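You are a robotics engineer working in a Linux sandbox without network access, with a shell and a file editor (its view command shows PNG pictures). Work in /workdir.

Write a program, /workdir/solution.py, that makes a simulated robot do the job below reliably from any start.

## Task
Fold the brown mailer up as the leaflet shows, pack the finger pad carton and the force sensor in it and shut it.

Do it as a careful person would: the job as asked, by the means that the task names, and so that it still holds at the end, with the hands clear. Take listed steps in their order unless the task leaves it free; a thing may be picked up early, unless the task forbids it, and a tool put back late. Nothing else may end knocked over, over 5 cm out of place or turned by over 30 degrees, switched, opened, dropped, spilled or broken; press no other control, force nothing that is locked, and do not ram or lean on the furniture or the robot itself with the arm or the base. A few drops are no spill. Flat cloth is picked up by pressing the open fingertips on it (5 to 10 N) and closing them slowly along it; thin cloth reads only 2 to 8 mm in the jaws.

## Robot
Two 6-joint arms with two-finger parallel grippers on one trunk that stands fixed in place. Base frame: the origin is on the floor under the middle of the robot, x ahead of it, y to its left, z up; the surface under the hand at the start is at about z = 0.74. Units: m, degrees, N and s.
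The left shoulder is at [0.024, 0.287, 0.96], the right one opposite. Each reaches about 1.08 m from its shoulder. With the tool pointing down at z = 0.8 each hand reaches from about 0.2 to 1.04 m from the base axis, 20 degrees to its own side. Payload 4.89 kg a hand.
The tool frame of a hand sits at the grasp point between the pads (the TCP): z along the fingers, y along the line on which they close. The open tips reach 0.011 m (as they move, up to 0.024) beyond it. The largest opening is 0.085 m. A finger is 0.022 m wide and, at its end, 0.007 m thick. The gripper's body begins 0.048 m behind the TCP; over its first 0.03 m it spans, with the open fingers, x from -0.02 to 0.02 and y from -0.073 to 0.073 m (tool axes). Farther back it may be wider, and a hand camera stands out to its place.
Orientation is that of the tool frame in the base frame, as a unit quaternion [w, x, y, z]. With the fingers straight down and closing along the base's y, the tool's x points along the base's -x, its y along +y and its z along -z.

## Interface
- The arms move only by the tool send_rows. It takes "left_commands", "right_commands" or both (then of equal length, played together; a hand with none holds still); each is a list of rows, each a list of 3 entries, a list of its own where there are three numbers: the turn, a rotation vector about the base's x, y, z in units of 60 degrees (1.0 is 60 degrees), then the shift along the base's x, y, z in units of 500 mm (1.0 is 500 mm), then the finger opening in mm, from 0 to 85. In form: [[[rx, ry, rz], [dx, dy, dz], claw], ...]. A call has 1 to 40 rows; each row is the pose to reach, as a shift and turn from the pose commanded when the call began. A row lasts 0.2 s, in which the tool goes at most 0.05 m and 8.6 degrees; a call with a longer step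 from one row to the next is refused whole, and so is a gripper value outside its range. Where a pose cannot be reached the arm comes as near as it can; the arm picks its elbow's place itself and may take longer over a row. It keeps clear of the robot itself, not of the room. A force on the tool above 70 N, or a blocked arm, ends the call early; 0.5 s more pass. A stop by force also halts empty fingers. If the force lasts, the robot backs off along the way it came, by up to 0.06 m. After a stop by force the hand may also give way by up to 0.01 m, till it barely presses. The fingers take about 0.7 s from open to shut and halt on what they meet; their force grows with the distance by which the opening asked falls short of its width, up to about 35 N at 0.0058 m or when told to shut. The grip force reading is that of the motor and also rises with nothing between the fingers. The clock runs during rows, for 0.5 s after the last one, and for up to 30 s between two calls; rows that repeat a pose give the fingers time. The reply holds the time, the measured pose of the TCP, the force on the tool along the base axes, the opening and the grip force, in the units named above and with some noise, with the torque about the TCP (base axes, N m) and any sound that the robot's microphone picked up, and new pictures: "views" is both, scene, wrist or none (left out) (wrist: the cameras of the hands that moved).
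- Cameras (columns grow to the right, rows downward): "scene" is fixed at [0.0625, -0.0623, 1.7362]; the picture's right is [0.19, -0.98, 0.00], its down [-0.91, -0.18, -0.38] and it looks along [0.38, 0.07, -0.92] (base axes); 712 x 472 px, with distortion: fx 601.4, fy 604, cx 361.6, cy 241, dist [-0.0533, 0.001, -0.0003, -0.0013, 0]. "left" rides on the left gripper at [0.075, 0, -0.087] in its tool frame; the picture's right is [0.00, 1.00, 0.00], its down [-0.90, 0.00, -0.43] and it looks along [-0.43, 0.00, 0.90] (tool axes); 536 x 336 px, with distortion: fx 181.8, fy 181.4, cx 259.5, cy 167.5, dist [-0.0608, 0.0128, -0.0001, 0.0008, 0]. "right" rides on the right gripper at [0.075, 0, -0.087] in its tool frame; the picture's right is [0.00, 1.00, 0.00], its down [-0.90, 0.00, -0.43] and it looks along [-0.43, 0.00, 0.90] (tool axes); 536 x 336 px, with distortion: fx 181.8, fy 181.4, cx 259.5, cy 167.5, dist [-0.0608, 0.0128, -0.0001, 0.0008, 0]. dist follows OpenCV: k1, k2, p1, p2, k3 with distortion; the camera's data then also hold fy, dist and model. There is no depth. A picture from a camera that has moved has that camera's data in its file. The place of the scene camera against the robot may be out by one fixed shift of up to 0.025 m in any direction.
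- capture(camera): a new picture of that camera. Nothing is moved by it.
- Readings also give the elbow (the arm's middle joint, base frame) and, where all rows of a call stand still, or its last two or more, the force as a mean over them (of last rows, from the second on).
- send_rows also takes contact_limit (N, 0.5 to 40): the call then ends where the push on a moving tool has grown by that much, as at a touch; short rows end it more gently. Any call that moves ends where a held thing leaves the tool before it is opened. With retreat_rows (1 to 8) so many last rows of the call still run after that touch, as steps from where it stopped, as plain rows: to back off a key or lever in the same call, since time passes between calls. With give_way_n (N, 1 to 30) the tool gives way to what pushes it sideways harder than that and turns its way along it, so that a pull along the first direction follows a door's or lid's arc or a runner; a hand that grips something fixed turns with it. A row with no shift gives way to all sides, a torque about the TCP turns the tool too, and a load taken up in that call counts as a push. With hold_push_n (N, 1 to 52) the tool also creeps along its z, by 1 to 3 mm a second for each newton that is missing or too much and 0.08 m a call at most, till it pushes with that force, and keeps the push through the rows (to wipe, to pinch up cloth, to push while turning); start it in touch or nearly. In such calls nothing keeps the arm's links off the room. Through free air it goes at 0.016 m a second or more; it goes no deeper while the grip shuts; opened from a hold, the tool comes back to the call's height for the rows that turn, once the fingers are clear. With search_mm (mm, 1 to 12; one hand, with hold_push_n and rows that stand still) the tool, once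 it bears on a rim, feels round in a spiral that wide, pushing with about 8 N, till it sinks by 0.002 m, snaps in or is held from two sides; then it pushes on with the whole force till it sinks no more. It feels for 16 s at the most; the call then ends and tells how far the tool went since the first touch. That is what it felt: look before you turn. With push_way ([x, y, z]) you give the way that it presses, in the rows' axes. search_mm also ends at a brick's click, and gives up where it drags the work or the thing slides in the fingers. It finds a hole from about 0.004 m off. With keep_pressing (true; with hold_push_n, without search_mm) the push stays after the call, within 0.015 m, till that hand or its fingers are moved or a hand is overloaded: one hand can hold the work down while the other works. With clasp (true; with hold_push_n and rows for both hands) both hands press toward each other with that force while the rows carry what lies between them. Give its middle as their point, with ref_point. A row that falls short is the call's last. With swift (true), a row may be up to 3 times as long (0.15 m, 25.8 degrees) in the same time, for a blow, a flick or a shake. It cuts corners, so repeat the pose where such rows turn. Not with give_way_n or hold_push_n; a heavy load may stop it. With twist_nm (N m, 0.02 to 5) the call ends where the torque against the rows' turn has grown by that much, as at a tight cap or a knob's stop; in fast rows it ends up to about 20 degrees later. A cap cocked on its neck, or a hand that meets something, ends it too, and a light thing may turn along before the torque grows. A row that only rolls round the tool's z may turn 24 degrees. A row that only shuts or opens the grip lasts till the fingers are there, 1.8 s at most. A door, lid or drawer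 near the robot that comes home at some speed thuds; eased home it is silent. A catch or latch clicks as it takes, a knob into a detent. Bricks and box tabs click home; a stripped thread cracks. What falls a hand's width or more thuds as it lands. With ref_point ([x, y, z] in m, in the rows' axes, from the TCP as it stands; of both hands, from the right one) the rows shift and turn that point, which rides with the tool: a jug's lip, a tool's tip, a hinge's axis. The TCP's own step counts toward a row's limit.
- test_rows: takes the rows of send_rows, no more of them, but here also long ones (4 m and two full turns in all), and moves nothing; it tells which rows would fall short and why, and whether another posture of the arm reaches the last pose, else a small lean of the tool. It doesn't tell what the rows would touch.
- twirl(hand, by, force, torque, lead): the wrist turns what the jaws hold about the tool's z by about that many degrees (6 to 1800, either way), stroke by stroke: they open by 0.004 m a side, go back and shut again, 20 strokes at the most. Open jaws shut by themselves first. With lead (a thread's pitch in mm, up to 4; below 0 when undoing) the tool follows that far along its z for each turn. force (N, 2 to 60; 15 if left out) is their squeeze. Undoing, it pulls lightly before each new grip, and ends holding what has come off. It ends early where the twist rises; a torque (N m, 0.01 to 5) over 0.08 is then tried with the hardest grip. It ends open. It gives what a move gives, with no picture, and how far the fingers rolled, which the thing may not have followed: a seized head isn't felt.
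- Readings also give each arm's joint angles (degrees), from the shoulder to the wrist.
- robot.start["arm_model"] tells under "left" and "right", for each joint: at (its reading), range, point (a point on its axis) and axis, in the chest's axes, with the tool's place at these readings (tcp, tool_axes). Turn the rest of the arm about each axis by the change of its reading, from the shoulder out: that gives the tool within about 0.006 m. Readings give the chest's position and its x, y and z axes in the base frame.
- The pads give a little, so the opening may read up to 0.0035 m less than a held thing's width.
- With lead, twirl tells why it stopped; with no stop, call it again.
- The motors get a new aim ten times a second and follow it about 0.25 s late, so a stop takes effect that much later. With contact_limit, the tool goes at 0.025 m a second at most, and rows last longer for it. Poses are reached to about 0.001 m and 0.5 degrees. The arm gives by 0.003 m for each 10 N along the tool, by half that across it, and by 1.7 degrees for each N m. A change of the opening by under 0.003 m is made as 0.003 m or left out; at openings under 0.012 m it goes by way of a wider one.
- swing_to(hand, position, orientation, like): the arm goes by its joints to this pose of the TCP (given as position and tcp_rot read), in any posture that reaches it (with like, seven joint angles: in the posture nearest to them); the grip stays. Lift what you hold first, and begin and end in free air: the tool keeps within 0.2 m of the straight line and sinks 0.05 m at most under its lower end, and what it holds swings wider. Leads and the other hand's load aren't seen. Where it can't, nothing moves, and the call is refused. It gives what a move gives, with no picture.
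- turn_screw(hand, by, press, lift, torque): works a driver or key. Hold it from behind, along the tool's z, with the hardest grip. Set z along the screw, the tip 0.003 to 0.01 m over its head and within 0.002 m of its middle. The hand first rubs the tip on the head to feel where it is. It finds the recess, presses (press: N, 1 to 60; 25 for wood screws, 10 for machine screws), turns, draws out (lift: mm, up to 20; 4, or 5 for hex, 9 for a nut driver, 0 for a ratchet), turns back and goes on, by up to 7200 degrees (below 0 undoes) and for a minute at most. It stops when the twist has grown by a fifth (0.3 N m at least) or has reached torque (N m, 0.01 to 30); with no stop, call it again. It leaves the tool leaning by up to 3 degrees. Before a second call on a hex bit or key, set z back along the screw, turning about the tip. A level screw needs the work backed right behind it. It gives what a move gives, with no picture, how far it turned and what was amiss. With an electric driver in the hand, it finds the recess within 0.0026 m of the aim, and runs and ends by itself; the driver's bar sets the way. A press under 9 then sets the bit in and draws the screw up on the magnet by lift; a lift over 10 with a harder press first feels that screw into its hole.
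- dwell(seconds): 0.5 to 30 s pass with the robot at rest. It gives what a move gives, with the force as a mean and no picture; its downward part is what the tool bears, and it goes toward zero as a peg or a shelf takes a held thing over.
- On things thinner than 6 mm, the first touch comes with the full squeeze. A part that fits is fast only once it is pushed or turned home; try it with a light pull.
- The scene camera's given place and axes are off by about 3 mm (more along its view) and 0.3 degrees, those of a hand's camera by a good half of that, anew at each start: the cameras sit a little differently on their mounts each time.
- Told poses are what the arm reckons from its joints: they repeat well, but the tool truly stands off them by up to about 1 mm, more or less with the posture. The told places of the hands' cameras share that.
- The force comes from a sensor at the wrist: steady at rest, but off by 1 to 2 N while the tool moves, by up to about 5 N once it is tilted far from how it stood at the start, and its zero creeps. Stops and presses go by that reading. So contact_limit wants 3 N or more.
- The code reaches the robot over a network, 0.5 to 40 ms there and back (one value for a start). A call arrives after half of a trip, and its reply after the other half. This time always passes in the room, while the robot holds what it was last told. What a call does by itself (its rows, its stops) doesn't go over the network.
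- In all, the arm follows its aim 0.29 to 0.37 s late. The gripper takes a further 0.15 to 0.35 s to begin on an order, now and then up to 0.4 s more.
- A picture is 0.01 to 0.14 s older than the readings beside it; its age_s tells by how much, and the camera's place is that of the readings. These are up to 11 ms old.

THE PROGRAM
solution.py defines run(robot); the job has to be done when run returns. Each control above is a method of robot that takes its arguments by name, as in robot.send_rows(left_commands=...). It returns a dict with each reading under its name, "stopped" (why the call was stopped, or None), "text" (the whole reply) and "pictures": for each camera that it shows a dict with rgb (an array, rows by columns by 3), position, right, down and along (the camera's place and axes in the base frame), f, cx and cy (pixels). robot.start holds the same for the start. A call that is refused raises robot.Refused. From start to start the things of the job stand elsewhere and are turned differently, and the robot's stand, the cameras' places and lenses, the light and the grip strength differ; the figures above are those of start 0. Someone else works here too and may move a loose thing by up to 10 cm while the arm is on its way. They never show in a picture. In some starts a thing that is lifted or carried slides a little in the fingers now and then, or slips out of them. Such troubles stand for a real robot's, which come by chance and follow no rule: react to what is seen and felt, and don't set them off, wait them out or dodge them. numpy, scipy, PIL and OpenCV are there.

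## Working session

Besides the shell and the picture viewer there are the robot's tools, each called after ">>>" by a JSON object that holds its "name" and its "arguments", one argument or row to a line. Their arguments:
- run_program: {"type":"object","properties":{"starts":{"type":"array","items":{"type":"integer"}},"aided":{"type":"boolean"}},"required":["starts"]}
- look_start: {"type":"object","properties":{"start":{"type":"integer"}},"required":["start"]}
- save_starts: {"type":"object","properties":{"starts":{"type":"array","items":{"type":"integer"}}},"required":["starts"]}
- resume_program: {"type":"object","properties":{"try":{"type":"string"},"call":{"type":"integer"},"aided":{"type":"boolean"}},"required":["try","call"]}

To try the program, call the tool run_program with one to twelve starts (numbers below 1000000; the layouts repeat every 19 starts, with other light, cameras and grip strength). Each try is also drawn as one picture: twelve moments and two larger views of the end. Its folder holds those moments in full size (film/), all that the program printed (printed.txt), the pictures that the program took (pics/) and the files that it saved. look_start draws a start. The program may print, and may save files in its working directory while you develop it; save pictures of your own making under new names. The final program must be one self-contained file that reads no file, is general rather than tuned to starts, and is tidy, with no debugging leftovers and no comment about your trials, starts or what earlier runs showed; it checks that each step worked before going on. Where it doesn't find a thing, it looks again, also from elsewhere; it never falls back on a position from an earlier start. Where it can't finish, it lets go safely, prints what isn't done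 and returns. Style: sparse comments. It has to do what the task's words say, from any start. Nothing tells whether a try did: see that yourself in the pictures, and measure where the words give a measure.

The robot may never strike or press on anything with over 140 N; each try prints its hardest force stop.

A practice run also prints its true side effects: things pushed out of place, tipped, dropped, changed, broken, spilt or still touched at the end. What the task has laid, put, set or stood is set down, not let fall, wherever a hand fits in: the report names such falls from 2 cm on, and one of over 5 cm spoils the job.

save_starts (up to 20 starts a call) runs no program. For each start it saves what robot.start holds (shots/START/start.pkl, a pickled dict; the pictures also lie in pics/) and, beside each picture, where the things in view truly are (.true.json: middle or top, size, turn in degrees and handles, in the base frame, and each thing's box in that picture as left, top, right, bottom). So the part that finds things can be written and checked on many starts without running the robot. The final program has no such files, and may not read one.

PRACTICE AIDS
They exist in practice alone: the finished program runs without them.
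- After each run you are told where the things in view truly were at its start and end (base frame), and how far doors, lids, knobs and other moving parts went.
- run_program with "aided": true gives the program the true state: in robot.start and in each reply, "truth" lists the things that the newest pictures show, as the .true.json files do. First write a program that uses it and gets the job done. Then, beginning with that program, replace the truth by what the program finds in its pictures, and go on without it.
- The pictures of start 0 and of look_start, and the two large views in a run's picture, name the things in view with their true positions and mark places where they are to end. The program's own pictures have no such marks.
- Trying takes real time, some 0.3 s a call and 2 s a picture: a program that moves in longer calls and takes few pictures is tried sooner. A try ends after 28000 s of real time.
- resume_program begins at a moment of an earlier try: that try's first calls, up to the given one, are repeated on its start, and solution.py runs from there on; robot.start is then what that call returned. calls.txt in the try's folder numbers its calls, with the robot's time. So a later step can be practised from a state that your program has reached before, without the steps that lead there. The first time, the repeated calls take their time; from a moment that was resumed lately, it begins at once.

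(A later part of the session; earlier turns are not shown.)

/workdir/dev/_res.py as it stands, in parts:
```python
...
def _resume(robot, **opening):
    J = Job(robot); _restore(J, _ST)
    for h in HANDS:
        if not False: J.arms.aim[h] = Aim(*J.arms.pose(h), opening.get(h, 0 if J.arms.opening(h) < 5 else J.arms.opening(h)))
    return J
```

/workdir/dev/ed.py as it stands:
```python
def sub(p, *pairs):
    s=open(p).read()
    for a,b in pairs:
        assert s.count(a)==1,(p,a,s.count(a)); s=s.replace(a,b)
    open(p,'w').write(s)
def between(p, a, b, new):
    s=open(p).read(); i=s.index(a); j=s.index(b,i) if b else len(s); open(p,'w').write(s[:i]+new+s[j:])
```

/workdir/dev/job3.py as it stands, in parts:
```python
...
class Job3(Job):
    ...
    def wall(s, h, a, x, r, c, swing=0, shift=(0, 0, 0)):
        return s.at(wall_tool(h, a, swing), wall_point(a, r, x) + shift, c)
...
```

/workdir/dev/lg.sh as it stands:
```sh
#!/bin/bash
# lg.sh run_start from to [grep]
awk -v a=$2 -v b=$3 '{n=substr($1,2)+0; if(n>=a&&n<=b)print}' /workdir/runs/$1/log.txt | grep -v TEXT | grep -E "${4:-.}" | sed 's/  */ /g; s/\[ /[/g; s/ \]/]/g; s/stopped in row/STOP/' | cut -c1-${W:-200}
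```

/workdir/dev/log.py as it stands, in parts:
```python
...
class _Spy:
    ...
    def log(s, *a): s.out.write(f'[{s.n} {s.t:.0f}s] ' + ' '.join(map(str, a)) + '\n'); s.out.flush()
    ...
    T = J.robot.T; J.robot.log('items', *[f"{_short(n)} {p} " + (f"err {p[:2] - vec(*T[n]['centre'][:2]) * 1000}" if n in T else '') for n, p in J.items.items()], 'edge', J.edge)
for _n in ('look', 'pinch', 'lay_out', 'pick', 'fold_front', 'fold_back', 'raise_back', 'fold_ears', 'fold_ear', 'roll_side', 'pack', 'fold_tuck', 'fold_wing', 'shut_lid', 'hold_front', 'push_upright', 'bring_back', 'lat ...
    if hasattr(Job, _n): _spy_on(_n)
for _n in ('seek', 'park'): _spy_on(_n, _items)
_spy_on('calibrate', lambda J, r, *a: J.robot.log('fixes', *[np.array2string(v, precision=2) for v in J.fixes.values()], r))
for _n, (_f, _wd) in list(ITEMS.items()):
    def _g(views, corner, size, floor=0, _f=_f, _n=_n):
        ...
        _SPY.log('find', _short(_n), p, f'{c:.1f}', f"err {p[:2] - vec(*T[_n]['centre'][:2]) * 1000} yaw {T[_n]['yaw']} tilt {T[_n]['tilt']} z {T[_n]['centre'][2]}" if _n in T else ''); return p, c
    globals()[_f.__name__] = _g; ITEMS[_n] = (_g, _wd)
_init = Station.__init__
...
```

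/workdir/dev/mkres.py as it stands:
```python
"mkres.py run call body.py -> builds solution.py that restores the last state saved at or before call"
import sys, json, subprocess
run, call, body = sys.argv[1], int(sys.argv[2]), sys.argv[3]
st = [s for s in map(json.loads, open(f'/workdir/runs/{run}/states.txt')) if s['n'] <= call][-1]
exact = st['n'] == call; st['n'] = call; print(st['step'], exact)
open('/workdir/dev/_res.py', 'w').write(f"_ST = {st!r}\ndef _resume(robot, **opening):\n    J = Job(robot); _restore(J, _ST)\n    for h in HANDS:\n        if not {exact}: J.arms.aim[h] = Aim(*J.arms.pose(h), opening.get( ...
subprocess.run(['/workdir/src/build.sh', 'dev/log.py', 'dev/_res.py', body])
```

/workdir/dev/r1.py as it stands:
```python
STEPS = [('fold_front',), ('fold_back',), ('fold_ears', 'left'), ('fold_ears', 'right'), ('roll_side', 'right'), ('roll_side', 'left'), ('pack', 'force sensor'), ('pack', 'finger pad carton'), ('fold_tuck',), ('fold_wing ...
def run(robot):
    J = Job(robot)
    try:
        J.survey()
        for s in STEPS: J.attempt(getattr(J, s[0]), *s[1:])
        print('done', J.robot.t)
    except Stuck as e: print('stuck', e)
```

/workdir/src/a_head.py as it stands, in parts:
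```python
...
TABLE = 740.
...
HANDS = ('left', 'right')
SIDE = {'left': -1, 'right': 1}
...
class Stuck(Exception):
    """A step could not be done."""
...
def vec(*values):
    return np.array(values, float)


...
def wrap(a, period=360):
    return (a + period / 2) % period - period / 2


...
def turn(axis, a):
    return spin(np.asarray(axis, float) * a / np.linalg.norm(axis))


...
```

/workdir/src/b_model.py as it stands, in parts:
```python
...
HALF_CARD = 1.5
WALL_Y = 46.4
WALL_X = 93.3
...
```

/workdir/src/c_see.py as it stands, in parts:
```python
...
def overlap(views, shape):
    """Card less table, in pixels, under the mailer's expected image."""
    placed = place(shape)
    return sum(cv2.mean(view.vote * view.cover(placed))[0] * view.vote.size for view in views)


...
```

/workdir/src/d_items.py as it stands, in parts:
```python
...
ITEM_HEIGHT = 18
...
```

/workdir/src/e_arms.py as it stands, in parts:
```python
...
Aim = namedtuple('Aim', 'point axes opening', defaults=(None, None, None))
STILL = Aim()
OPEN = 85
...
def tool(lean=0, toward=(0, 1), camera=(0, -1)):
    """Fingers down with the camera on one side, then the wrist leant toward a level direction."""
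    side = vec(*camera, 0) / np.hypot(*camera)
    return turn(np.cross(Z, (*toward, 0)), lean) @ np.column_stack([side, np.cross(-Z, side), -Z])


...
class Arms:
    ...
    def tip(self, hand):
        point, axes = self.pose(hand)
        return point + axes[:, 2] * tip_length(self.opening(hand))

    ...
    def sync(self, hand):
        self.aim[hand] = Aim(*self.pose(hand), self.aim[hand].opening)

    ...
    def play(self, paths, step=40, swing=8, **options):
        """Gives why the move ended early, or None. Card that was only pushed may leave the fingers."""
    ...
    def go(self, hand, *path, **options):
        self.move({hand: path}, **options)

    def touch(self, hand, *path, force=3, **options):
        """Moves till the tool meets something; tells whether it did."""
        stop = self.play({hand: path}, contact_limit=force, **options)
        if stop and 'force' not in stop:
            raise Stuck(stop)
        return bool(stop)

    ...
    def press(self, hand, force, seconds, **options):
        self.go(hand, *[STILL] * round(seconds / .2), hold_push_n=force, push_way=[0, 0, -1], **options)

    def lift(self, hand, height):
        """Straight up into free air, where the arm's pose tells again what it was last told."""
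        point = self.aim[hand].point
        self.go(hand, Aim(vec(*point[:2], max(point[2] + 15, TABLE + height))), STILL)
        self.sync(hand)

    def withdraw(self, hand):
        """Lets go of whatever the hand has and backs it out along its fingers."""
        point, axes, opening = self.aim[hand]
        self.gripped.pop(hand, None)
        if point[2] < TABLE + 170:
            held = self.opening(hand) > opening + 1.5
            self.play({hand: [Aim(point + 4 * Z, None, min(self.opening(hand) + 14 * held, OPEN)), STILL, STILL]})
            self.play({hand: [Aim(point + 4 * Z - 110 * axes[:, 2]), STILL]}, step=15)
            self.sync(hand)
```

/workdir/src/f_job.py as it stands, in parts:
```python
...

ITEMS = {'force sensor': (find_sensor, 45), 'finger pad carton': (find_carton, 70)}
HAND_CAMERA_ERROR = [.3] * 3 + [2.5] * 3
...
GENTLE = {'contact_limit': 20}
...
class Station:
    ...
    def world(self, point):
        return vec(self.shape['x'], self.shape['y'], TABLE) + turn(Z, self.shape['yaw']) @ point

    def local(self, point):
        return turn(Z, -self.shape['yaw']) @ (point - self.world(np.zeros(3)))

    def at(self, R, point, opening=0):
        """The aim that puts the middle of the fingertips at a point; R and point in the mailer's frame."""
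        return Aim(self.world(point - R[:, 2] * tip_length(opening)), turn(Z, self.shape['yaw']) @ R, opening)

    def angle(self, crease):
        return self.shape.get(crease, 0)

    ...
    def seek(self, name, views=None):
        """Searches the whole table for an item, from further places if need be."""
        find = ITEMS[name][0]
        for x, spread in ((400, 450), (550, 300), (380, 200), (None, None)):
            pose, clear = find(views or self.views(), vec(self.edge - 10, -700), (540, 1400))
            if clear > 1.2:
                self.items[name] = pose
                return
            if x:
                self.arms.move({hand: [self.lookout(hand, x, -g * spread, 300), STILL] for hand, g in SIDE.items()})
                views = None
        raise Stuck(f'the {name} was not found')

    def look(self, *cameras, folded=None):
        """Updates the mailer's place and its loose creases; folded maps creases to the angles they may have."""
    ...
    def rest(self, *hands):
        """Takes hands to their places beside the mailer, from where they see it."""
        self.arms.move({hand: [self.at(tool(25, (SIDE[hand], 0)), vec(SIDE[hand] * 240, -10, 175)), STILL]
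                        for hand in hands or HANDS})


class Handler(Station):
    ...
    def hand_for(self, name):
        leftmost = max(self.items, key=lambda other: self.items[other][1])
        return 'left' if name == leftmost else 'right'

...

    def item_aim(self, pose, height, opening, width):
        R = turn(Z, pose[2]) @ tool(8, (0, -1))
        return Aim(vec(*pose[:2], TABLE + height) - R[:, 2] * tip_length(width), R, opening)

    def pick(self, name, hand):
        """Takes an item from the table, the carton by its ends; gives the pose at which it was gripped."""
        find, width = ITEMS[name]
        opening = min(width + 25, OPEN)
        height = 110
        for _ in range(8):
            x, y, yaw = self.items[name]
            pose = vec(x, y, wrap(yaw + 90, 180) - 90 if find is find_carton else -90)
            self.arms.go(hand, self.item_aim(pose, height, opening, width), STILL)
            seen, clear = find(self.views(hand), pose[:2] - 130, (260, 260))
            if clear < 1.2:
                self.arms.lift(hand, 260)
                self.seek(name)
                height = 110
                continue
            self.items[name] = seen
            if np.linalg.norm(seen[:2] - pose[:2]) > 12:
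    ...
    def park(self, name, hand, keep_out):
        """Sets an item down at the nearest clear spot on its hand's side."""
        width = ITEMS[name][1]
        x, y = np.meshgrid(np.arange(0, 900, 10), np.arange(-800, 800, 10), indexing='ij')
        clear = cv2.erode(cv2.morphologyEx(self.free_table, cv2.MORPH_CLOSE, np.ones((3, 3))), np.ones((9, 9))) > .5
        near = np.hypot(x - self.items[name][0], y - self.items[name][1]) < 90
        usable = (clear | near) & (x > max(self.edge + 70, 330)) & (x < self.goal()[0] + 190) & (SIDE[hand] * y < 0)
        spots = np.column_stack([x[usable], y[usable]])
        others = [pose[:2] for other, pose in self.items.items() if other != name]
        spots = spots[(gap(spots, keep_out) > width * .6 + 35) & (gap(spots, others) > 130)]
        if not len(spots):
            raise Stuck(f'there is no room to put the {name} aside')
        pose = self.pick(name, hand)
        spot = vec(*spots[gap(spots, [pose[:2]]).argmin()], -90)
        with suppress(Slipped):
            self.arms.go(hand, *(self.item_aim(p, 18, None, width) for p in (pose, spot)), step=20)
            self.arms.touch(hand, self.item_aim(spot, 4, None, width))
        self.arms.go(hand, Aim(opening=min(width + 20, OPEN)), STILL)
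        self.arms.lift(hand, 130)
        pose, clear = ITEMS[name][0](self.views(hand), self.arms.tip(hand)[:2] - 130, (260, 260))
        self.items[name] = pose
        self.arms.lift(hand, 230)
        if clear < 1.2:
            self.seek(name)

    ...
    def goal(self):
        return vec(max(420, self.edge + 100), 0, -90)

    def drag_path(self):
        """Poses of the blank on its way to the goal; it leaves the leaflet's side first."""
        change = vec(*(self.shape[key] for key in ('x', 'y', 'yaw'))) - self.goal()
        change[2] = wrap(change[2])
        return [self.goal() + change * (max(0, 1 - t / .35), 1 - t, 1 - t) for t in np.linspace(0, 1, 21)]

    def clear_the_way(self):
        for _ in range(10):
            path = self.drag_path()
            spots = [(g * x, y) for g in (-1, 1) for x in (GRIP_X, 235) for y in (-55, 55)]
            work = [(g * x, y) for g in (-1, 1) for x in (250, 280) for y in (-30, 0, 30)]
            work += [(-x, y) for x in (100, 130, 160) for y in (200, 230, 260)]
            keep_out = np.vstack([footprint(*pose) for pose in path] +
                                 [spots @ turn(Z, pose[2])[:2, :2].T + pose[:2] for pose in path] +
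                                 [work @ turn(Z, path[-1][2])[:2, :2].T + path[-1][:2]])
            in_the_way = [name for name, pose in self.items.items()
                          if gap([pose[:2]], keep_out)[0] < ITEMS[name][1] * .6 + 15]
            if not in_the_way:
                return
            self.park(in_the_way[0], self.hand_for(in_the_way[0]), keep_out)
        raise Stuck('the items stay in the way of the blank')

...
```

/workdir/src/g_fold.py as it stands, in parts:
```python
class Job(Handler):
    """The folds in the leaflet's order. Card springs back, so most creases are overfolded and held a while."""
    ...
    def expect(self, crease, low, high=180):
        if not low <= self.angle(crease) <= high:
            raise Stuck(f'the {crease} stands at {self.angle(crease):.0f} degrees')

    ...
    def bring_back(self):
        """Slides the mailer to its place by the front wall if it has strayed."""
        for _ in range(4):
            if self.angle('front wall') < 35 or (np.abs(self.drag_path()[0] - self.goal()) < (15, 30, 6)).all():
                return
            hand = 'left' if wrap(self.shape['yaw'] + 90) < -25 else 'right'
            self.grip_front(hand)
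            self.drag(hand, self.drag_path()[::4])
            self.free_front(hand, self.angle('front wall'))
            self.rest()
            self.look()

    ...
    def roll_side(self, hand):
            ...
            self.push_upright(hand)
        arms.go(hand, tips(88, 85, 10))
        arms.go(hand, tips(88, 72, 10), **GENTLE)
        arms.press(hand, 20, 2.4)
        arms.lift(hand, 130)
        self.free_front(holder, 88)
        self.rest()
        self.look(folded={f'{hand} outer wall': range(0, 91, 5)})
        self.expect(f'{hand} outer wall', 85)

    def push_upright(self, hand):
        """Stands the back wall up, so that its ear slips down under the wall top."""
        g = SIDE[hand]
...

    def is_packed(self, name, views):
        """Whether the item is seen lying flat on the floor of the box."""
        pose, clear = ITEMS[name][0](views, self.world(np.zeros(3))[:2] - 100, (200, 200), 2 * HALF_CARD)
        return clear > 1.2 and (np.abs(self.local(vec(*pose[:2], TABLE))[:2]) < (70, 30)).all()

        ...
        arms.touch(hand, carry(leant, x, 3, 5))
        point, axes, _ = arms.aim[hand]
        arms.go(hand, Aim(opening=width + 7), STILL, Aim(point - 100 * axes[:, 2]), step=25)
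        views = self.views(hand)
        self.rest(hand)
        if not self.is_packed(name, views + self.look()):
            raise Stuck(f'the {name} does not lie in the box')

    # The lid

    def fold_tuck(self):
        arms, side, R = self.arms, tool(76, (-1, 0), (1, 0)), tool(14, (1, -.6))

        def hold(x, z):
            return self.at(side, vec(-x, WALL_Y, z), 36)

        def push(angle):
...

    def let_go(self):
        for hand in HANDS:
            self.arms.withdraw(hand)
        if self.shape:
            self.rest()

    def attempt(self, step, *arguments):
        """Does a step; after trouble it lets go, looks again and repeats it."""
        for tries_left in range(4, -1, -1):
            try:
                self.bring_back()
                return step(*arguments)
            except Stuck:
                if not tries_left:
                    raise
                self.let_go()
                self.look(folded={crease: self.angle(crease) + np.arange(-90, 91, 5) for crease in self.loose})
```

```bash
cd /workdir && cat > /tmp/e.py <<'EOF'
exec(open('/workdir/dev/ed.py').read())
p='/workdir/src/g_fold.py'
between(p, "    def is_packed", "    # The lid", '''    def put_in(self, name, hand, x):
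        """The hand leans in the box to keep its knuckles off the side wall."""
        arms, g, width = self.arms, SIDE[hand], ITEMS[name].width
        level = tool(8, (0, -1))
        leant = turn(Y, -g * ITEMS[name].lean) @ level

        def carry(R, x, y, z):
            return self.at(R, vec(g * x, y, z), width)._replace(opening=None)

        pose = self.pick(name, hand)
        out, back = self.place_of(name) * (g, 1)
        way = [carry(level, max(out, 235), back, 20), carry(level, 235, -10, 20)] if back > 10 else []
        arms.go(hand, self.item_aim(pose, 20, None, width), *way, carry(level, 200, -10, 20),
                carry(level, 185, -10, 90), carry(leant, x, 3, 92))
        arms.go(hand, carry(leant, x, 3, 28), **GENTLE)
        arms.touch(hand, carry(leant, x, 3, 5))
        point, axes, _ = arms.aim[hand]
        arms.go(hand, Aim(opening=width + 7), STILL, Aim(point - 100 * axes[:, 2]), step=25)
        self.items[name] = self.world(g * x * X)

    def slide(self, hand, start, end):
        """Moves a thing that the open hand cannot reach round, by a fingertip on its top."""
        R = tool(8, (0, -1))
        self.arms.go(hand, self.at(R, vec(start[0], -10, 130)), self.at(R, vec(*start, 80)))
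        self.arms.touch(hand, self.at(R, vec(*start, ITEM_HEIGHT - 3)))
        self.arms.press(hand, 6, 1)
        self.arms.go(hand, Aim(self.arms.aim[hand].point + turn(Z, self.shape['yaw']) @ (*(end - start), 0)), STILL,
                     step=4, hold_push_n=6, push_way=[0, 0, -1])
        self.arms.lift(hand, 130)

    def pack(self, name):
        hand = self.hand_for(name)
        spot = vec(SIDE[hand] * ITEMS[name].x, 3)
        moved = False
        for _ in range(5):
            views = self.views(hand)
            self.rest(hand)
            views += self.look()
            pose, clear = ITEMS[name].find(views, self.world(0 * X)[:2] - 100, (200, 200), 2 * HALF_CARD)
            if clear > 1.2:
                self.items[name] = pose
            elif moved or self.is_in_box(name):
                self.seek(name)
                self.rest()
            place = self.place_of(name)
            if (np.abs(place - spot) < 9).all():
                return
            moved = True
            if self.is_in_box(name):
                self.slide(hand, place, spot)
            elif self.is_by_box(name):
                self.slide(hand, place, vec(np.sign(place[0]) * 210, place[1]))
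            else:
                self.put_in(name, hand, abs(spot[0]))
        raise Stuck(f'the {name} does not lie in its place in the box')

''')
between(p, "    def let_go", None, '''    def let_go(self):
        for hand in sorted(HANDS, key=self.arms.gripped.__contains__):
            self.arms.withdraw(hand)
        if self.shape:
            self.rest()

    def attempt(self, step, *arguments):
        """Does a step; after trouble it lets go, looks again and repeats it."""
        for tries_left in range(4, -1, -1):
            try:
                self.bring_back()
                return step(*arguments)
            except Stuck:
                if not tries_left or not self.shape:
                    raise
                self.let_go()
                self.look(folded={crease: self.angle(crease) + np.arange(-90, 91, 5) for crease in self.loose})


''')
sub(p, ("            if self.angle('front wall') < 35 or (np.abs(self.drag_path()[0] - self.goal()) < (15, 30, 6)).all():",
        "            if self.angle('front wall') < 35 or (np.abs(self.drag_path()[0] - self.goal()) < (15, 30, 6)).all():"))
p='/workdir/src/f_job.py'
sub(p, ("ITEMS = {'force sensor': (find_sensor, 45), 'finger pad carton': (find_carton, 70)}",
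 "Item = namedtuple('Item', 'find width x lean')\nITEMS = {'force sensor': Item(find_sensor, 45, 46, 20), 'finger pad carton': Item(find_carton, 70, 34, 14)}"),
 ("        find = ITEMS[name][0]\n", ""), ("pose, clear = find(views or self.views(), vec(self.edge", "pose, clear = ITEMS[name].find(views or self.views(), vec(self.edge"),
 ("        find, width = ITEMS[name]\n", "        find, width = ITEMS[name][:2]\n"),
 ("        width = ITEMS[name][1]\n        x, y", "        width = ITEMS[name].width\n        x, y"),
 ("ITEMS[name][0](self.views(hand)", "ITEMS[name].find(self.views(hand)"), ("ITEMS[name][1] * .6 + 15", "ITEMS[name].width * .6 + 15"),
 ("        return self.shape.get(crease, 0)", "        return (self.shape or {}).get(crease, 0)"),
 ('''    def item_aim(''', '''    def place_of(self, name):
        return self.local(vec(*self.items[name][:2], TABLE))[:2]

    def is_in_box(self, name):
        return (np.abs(self.place_of(name)) < (WALL_X, WALL_Y)).all()

    def is_by_box(self, name):
        return self.angle('left inner wall') and (np.abs(self.place_of(name)) < (175, 90)).all()

    def item_aim('''),
 ('''        for _ in range(8):
            x, y, yaw''', '''        for _ in range(8):
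            if self.is_by_box(name):
                raise Stuck(f'the {name} lies too near the box to be gripped')
            x, y, yaw'''))
p='/workdir/src/e_arms.py'
between(p, "    def withdraw", None, '''    def withdraw(self, hand):
        """Sets down whatever the hand grips, lets go and backs out along the fingers."""
        if self.gripped.pop(hand, None):
            point = self.aim[hand].point
            self.play({hand: [Aim(point - Z * max(self.tip(hand)[2] - TABLE - 3, 0))]}, contact_limit=4)
        point, axes, opening = self.aim[hand]
        if point[2] < TABLE + 170:
            if self.opening(hand) > opening + 1.5:
                self.play({hand: [Aim(opening=min(self.opening(hand) + 12, OPEN)), STILL, STILL]})
            self.play({hand: [Aim(point + 4 * Z), Aim(point + 4 * Z - 110 * axes[:, 2]), STILL]}, step=15)
            self.sync(hand)


''')
open('/workdir/src/h_run.py','w').write('''def run(robot):
    job = Job(robot)
    steps = [('find the mailer and the items', job.survey),
             ('fold the front wall', job.fold_front),
             ('fold the back wall', job.fold_back),
             *((f'fold the {side} ears', job.fold_ears, side) for side in ('left', 'right')),
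             *((f'roll the {side} side wall', job.roll_side, side) for side in ('right', 'left')),
             *((f'pack the {name}', job.pack, name) for name in ITEMS),
             ('fold the tuck flap', job.fold_tuck),
             *((f'fold the {side} wing', job.fold_wing, side) for side in ('left', 'right')),
             ('shut the lid', job.shut_lid)]
    for k, (_, *step) in enumerate(steps):
        try:
            job.attempt(*step)
        except Stuck as trouble:
            with suppress(Stuck):
                job.let_go()
            print(f'Stopped because {trouble}. Not done: {", ".join(step[0] for step in steps[k:])}.')
            return
    print('The mailer is folded, packed and shut.')
''')
sub('/workdir/dev/log.py', ("for _n, (_f, _wd) in list(ITEMS.items()):", "for _n, (_f, *_wd) in list(ITEMS.items()):"), ("ITEMS[_n] = (_g, _wd)", "ITEMS[_n] = Item(_g, *_wd)"),
  ("'bring_back', 'latch'", "'slide', 'put_in'"), ("for _n in ('seek', 'park')", "_isf = Job.is_folded\ndef _isf2(J, views, ear):\n    J.robot.log('ear', ear, vec(*(overlap(views, {**J.shape, ear: a}) - overlap(views, {**J.shape, ear: 85}) for a in (20, 0))).round()); return _isf(J, views, ear)\nJob.is_folded = _isf2\nfor _n in ('seek', 'park')"))
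EOF
python3 /tmp/e.py; cat src/build.sh; cat > dev/x.py <<'EOF'
def run(robot):
    J = _resume(robot)
    try:
        J.arms.aim['right'] = J.arms.aim['right']._replace(opening=62)
        J.arms.go('right', J.at(tool(8, (0, -1)), vec(145, -10, 92), 70)._replace(opening=None)); J.arms.go('right', Aim(opening=85), STILL, STILL)
        J.rest(); J.items['force sensor'] = J.world(-46 * X)
        J.slide('left', vec(-46, 3), vec(-15, -12))
        J.attempt(J.pack, 'force sensor')
        J.attempt(J.pack, 'finger pad carton')
    except Stuck as e: print('stuck', e)
EOF
python3 dev/mkres.py 041_start13 243 dev/x.py
```

```text
#!/bin/bash
cd /workdir; cat src/[a-z]_*.py "$@" > solution.py; python3 -m py_compile solution.py && wc -l solution.py
1426 solution.py
pick finger pad carton right False
```

>>> {"name": "resume_program", "arguments": {
  "try": "041_start13",
  "call": 243,
  "aided": true
}}

```text
start 13: the program ran to its end; ended at 604 s after 90 calls; force stops 1, the hardest at 82 N; side effects: none; picture: runs/043_start13/film.png
truly, at the start (base frame, m): brown mailer middle [0.534, -0.009, 0.741], turned 118.0 degrees; finger pad carton middle [0.42, -0.347, 0.749], turned -6.0 degrees; brown mailer inside top [0.53, -0.011, 0.743], turned 118.0 degrees; force sensor middle [0.428, 0.228, 0.749], turned -7.0 degrees; brown mailer right front ear middle [0.548, 0.124, 0.741], turned to -0.0 degrees (shut 90.0, open 0.0); brown mailer right wall top middle [0.458, 0.131, 0.741], turned to -0.0 degrees (shut 90.0, open 0.0); brown mailer right outer wall middle [0.474, 0.101, 0.741], turned to -0.0 degrees (shut 90.0, open 0.0); brown mailer right inner wall middle [0.441, 0.161, 0.741], turned to -0.0 degrees (shut 90.0,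 open 0.0); brown mailer front wall middle [0.602, 0.028, 0.741], turned to 0.0 degrees (shut 90.0, open 0.0); brown mailer left lid wing middle [0.448, -0.174, 0.741], turned to 0.0 degrees (shut 90.0, open 0.0); brown mailer left back ear middle [0.519, -0.142, 0.741], turned to 0.0 degrees (shut 90.0, open 0.0); brown mailer left inner wall middle [0.626, -0.18, 0.741], turned to -0.0 degrees (shut 90.0, open 0.0); brown mailer right back ear middle [0.414, 0.051, 0.741], turned to 0.0 degrees (shut 90.0, open 0.0); brown mailer left wall top middle [0.609, -0.15, 0.741], turned to -0.0 degrees (shut 90.0, open 0.0); brown mailer left outer wall middle [0.593, -0.119, 0.741], turned to -0.0 degrees (shut 90.0, open 0.0); brown mailer left front ear middle [0.653, -0.07, 0.741], turned to -0.0 degrees (shut 90.0, open 0.0)
truly, at the end (base frame, m): brown mailer middle [0.427, 0.001, 0.741], turned -88.0 degrees; finger pad carton middle [0.431, -0.032, 0.752], turned -87.0 degrees; brown mailer inside top [0.431, 0.001, 0.743], turned -88.0 degrees; force sensor middle [0.429, 0.047, 0.752], turned -7.0 degrees; brown mailer right lid wing middle [0.481, -0.102, 0.849], turned to -8.6 degrees (shut 90.0, open 0.0); brown mailer left lid wing middle [0.471, 0.107, 0.849], turned to -0.2 degrees (shut 90.0, open 0.0); brown mailer right wall top middle [0.43, -0.09, 0.804], turned to 94.3 degrees (shut 90.0, open 0.0); brown mailer left wall top middle [0.424, 0.091, 0.804], turned to 94.3 degrees (shut 90.0, open 0.0); brown mailer right outer wall middle [0.43, -0.093, 0.773], turned to 89.6 degrees (shut 90.0, open 0.0); brown mailer left outer wall middle [0.424, 0.094, 0.773], turned to 89.6 degrees (shut 90.0, open 0.0); brown mailer right inner wall middle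 [0.429, -0.086, 0.773], turned to 85.1 degrees (shut 90.0, open 0.0); brown mailer left inner wall middle [0.424, 0.087, 0.773], turned to 85.1 degrees (shut 90.0, open 0.0); brown mailer tuck flap middle [0.475, 0.002, 0.922], turned to 0.7 degrees (shut 90.0, open 0.0); brown mailer lid middle [0.474, 0.002, 0.849], turned to -0.3 degrees (shut 90.0, open 0.0); brown mailer front wall middle [0.381, -0.001, 0.773], turned to 90.8 degrees (shut 90.0, open 0.0); brown mailer back wall middle [0.474, 0.002, 0.773], turned to 89.6 degrees (shut 90.0, open 0.0)
truly, parts that move: brown mailer right front ear turns from 90 (shut) to 0 (open) degrees: -0 at the start, -0 to -0 on the way, -0 at the end; brown mailer right wall top turns from 90 (shut) to 0 (open) degrees: -0 at the start, -0 to 94.5 on the way, 94.3 at the end; brown mailer right outer wall turns from 90 (shut) to 0 (open) degrees: -0 at the start, -0 to 89.6 on the way, 89.6 at the end; brown mailer right inner wall turns from 90 (shut) to 0 (open) degrees: -0 at the start, -0 to 85.1 on the way, 85.1 at the end; brown mailer front wall turns from 90 (shut) to 0 (open) degrees: 0 at the start, 0 to 91.2 on the way, 90.8 at the end; brown mailer left lid wing turns from 90 (shut) to 0 (open) degrees: 0 at the start, -0.2 to 0 on the way, -0.2 at the end; brown mailer left back ear turns from 90 (shut) to 0 (open) degrees: 0 at the start, 0 to 89.4 on the way, 89.4 at the end; brown mailer left inner wall turns from 90 (shut) to 0 (open) degrees: -0 at the start, -0 to 85.1 on the way, 85.1 at the end
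[293] STUCK pick finger pad carton right the finger pad carton lies too near the box to be gripped
[293] STUCK put_in finger pad carton right the finger pad carton lies too near the box to be gripped
[293] STUCK pack finger pad carton the finger pad carton lies too near the box to be gripped
```

```bash
cd /workdir && W=260 dev/lg.sh 043_start13 243 360 | sed 's/ l \[-2[34].*\] r / r /; s/ r \[2[34][0-9].*//; s/fw=.*//' | cut -c1-150
```

```text
[244 495s] s 3 r [145.4 -10.1 91.6] o68.4 F[0.2 -0.1 -0.1] 
[245 497s] s 3 r [145.3 -10.8 97.2] o85.2 F[-0.1 -0.3 0.3] heard: thud
[246 498s] rest 685 s 5
[246 498s] > slide left
[247 501s] slide 1155 s 8 l [-46. 2.8 80.5] o0.0 F[0.7 -1.2 0.4]
[248 504s] slide 1156 s 2 l [-45.9 2.8 21.9] o0.0 F[0.8 -0.8 1.8]
[249 506s] slide 1157 s 5 l [-45.9 2.8 21.8] o0.0 F[-0.4 0.1 6.1]
[250 508s] slide 1158 s 10 l [-15.3 -11. 22.] o0.0 F[1.1 2.5 5.8]
[251 510s] slide 1160 s 4 l [-14.8 -12.2 104.3] o0.0 F[-0.2 -0.5 -0.5]
[252 513s] grip_front 900 s 14 l [-18.1 -13.7 98.] o0.0 F[-0.9 8.5 -12.2] r [28.9 -37.5 83.5] o34.8 F[0.3 -11. 13.9] 
[253 515s] grip_front 901 s 1 l [-21.7 -14.9 88.9] o0.0 F[-0.1 2.1 -0.8] r [28.1 -36.9 71.8] o34.8 F[-1.4 -5.8 2.6] STOP 1 (right hand): the force on 
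[254 517s] let_go 1284 s 10 l [-35.8 -25.4 129.5] o0.0 F[0.6 2.7 -1.3] r [26. -31.9 97.7] o34.8 F[-0.7 -5.1 2.8] STOP 8 (left hand): the force on the 
[255 520s] let_go 1284 s 10 l [-33.3 -26.1 129.6] o0.0 F[0.1 -1.3 0.9] r [74.3 -23.8 200.3] o34.8 F[-1.3 -2.1 1.2] 
[256 523s] rest 685 s 13
[259 523s] look [392.3 0.4 -87.6] 
[260 527s] grip_front 900 s 15 r [28.6 -33. 77.1] o34.8 F[-1.2 -1.4 0.5] 
[261 530s] grip_front 901 s 1 r [28.3 -40.2 38.3] o34.8 F[-1.3 -1.7 0.9] 
[262 531s] grip_card 895 s 2 r [27. -38.2 40.5] o5.2 F[0.8 0.2 8.1] 
[263 533s] drag 854 s 7 r [27.2 -11.3 42.4] o4.4 F[-2. -0.7 9.] 
[266 533s] look [425.7 1. -88.6] 
[267 536s] free_front 909 s 8 r [29. -39. 122.4] o34.8 F[-1.3 -1.9 0.2] 
[268 540s] rest 685 s 13
[271 540s] look [426.3 0.8 -88.] 
[271 540s] > pack force sensor
[273 541s] rest 685 s 2
[276 541s] look [426.2 1. -88.] 
[276 541s] find fs [417.2 16. 0.] 13.8 err [-0.8 -0.] yaw -7.0 tilt 0 z 0.752
[276 541s] > slide left
[277 544s] slide 1155 s 8 l [-12.7 -9. 80.3] o0.0 F[0.2 -0.5 0.6]
[278 547s] slide 1156 s 2 l [-12.8 -9.4 22.1] o0.0 F[0.5 -0.8 2.]
[279 549s] slide 1157 s 5 l [-12.7 -9.5 22.] o0.0 F[0.1 0.2 5.5]
[280 552s] slide 1158 s 10 l [-42.9 3.1 22.1] o0.0 F[-0.2 -3.1 4.7]
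[281 553s] slide 1160 s 4 l [-43.4 2.3 104.] o0.0 F[0.5 -0.4 -0.2]
[283 555s] rest 685 s 7
[286 555s] look [426.2 1. -88.1] 
[286 555s] find fs [428.2 47. 0.] 12.8 err [-0.8 1.] yaw -7.0 tilt 0 z 0.752
[286 555s] > pack finger pad carton
[288 556s] rest 685 s 2
[291 556s] look [426.3 1. -88.1] 
[291 556s] find fpc [360.5 -121.5 279.5] 0.3 err [-28.5 23.5] yaw -88.0 tilt 0 z 0.749
[291 556s] > put_in finger pad carton right
[291 556s] > pick finger pad carton right
[292 559s] pick 721 s 6 r [211.8 -42.7 116.1] o85.2 F[0.1 -1.3 1.] 
[293 559s] find fpc [388.5 -144.5 272.5] 2.9 err [-0.5 0.5] yaw -88.0 tilt 0 z 0.749
[293 559s] STUCK pick: the finger pad carton lies too near the box to be gripped [426.3 1. -88.1] 
[293 559s] STUCK put_in: the finger pad carton lies too near the box to be gripped [426.3 1. -88.1] 
[293 559s] STUCK pack: the finger pad carton lies too near the box to be gripped [426.3 1. -88.1] 
[294 562s] let_go 1284 s 10 r [216.5 -58.4 228.8] o85.2 F[0.1 -0.9 0.7] 
[295 564s] rest 685 s 6
[298 564s] look [426.3 0.8 -88.] 
[298 564s] > pack finger pad carton
[300 566s] rest 685 s 2
[303 566s] look [426.3 0.8 -88.] 
[303 566s] find fpc [361. -123. 279.5] 0.3 err [-28. 22.] yaw -88.0 tilt 0 z 0.749
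[303 566s] > slide right
[304 568s] slide 1155 s 6 r [143.4 -42.1 79.9] o0.0 F[0.4 -0.5 0.8] 
[305 572s] slide 1156 s 2 r [144. -42.7 19.] o0.0 F[0.9 -0.5 1.7] STOP 2 (right hand): the force on the tool changed by as much as was asked; the 
[306 574s] slide 1157 s 5 r [144. -42.8 19.] o0.0 F[0.5 -0.9 4.4] 
[307 578s] slide 1158 s 18 r [208.7 -41.7 19.] o0.0 F[0.5 2. 5.7] 
[308 579s] slide 1160 s 4 r [209.9 -42.8 104.6] o0.0 F[0.4 -0.7 0.2] 
[310 581s] rest 685 s 5
[313 581s] look [426.3 0.8 -88.] 
[313 581s] find fpc [0. 0. 0.] 0.0 err [-392. 208.] yaw -87.0 tilt 0 z 0.749
[313 581s] > seek finger pad carton
[316 581s] find fpc [391.8 -207.8 272.5] 2.6 err [-0.2 0.2] yaw -87.0 tilt 0 z 0.749
[316 581s] items fs [428.2 47. 0.] err [-0.8 1.] fpc [391.8 -207.8 272.5] err [-0.2 0.2] edge 313.0
[317 584s] rest 685 s 2
[317 584s] > put_in finger pad carton right
[317 584s] > pick finger pad carton right
[318 586s] pick 721 s 5 r [207.5 -42.6 114.9] o85.2 F[0.4 -0.2 0.9] 
[319 586s] find fpc [391.2 -207.5 273.] 2.7 err [-0.8 0.5] yaw -87.0 tilt 0 z 0.749
[320 587s] pick 721 s 3 r [206.8 -42.4 45.2] o85.2 F[0.1 -0.6 0.7] 
[321 587s] find fpc [391.2 -207.2 272.5] 2.8 err [-0.8 0.8] yaw -87.0 tilt 0 z 0.749
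[322 589s] pick 735 s 1 r [206.7 -42.2 31.6] o85.2 F[0.3 -0.2 1.] 
[323 590s] pick 736 s 1 r [206.2 -42.7 10.2] o85.2 F[0.1 -0.2 0.6] 
[324 592s] pick 737 s 2 r [206.2 -42. 5.2] o68.4 F[0. -0.7 1.4] 
[325 595s] put_in 1144 s 8 r [33.6 2.6 92.1] o68.4 F[0.6 0.1 -0.4] 
[326 598s] put_in 1146 s 2 r [33.9 3.5 27.4] o68.4 F[0.6 0.4 -0.2] 
[327 600s] put_in 1147 s 1 r [33.7 3.4 16.1] o68.4 F[1.2 0.6 1.2] STOP 1 (right hand): the force on the tool changed by as much as was asked; the 
[328 602s] put_in 1149 s 6 r [10.1 -11.4 115.1] o77.6 F[0.2 0.8 -0.9] 
[330 604s] rest 685 s 8
[333 604s] look [426.3 1. -88.] 
[333 604s] find fpc [430.3 -31.5 272.5] 2.3 err [-0.7 0.5] yaw -87.0 tilt 0 z 0.752
```

```bash
cd /workdir && cat > /tmp/e.py <<'EOF'
exec(open('/workdir/dev/ed.py').read())
p='/workdir/src/g_fold.py'
sub(p, ("""        arms.go(hand, self.item_aim(pose, 20, None, width), *way, carry(level, 200, -10, 20),
                carry(level, 185, -10, 90), carry(leant, x, 3, 92))
""", """        arms.go(hand, self.item_aim(pose, 20, None, width), *way, carry(level, 215, -10, 20))
        self.look()
        arms.go(hand, carry(level, 185, -10, 90), carry(leant, x, 3, 92))
"""), ("""        self.expect(f'{hand} outer wall', 85)
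""", """        self.expect(f'{hand} outer wall', 85)
        self.loose.pop('front wall', None)
        self.shape['front wall'] = 89
"""), ("self.look(folded={crease: self.angle(crease) + np.arange(-90, 91, 5) for crease in self.loose})", "self.look(folded={crease: range(0, 96, 5) for crease in self.loose})"),
 ("""            hand = 'left' if wrap(self.shape['yaw'] + 90) < -25 else 'right'
""", """            hand = 'left' if wrap(self.shape['yaw'] + 90) < -25 else 'right'
            self.rest()
"""))
EOF
python3 /tmp/e.py
src/build.sh dev/log.py; cat > dev/sum.sh <<'EOF'
#!/bin/bash
# sum.sh RUN : last look + stucks of each start
for d in /workdir/runs/$1_start*; do echo "== $(basename $d) $(tail -1 $d/printed.txt | cut -c1-150)"; grep STUCK $d/log.txt | awk '!s[$1]++' | sed 's/ \[ *[-0-9].*//' | cut -c1-150 | head -${N:-8}; grep -E "^\[[0-9]+ [0-9]+s\] look" $d/log.txt | tail -1 | sed 's/^\(\[[0-9]* [0-9]*s\]\).*| ERR/\1 ERR/' | cut -c1-${W:-220}; done
EOF
chmod +x dev/sum.sh
```

```text
1414 solution.py
```

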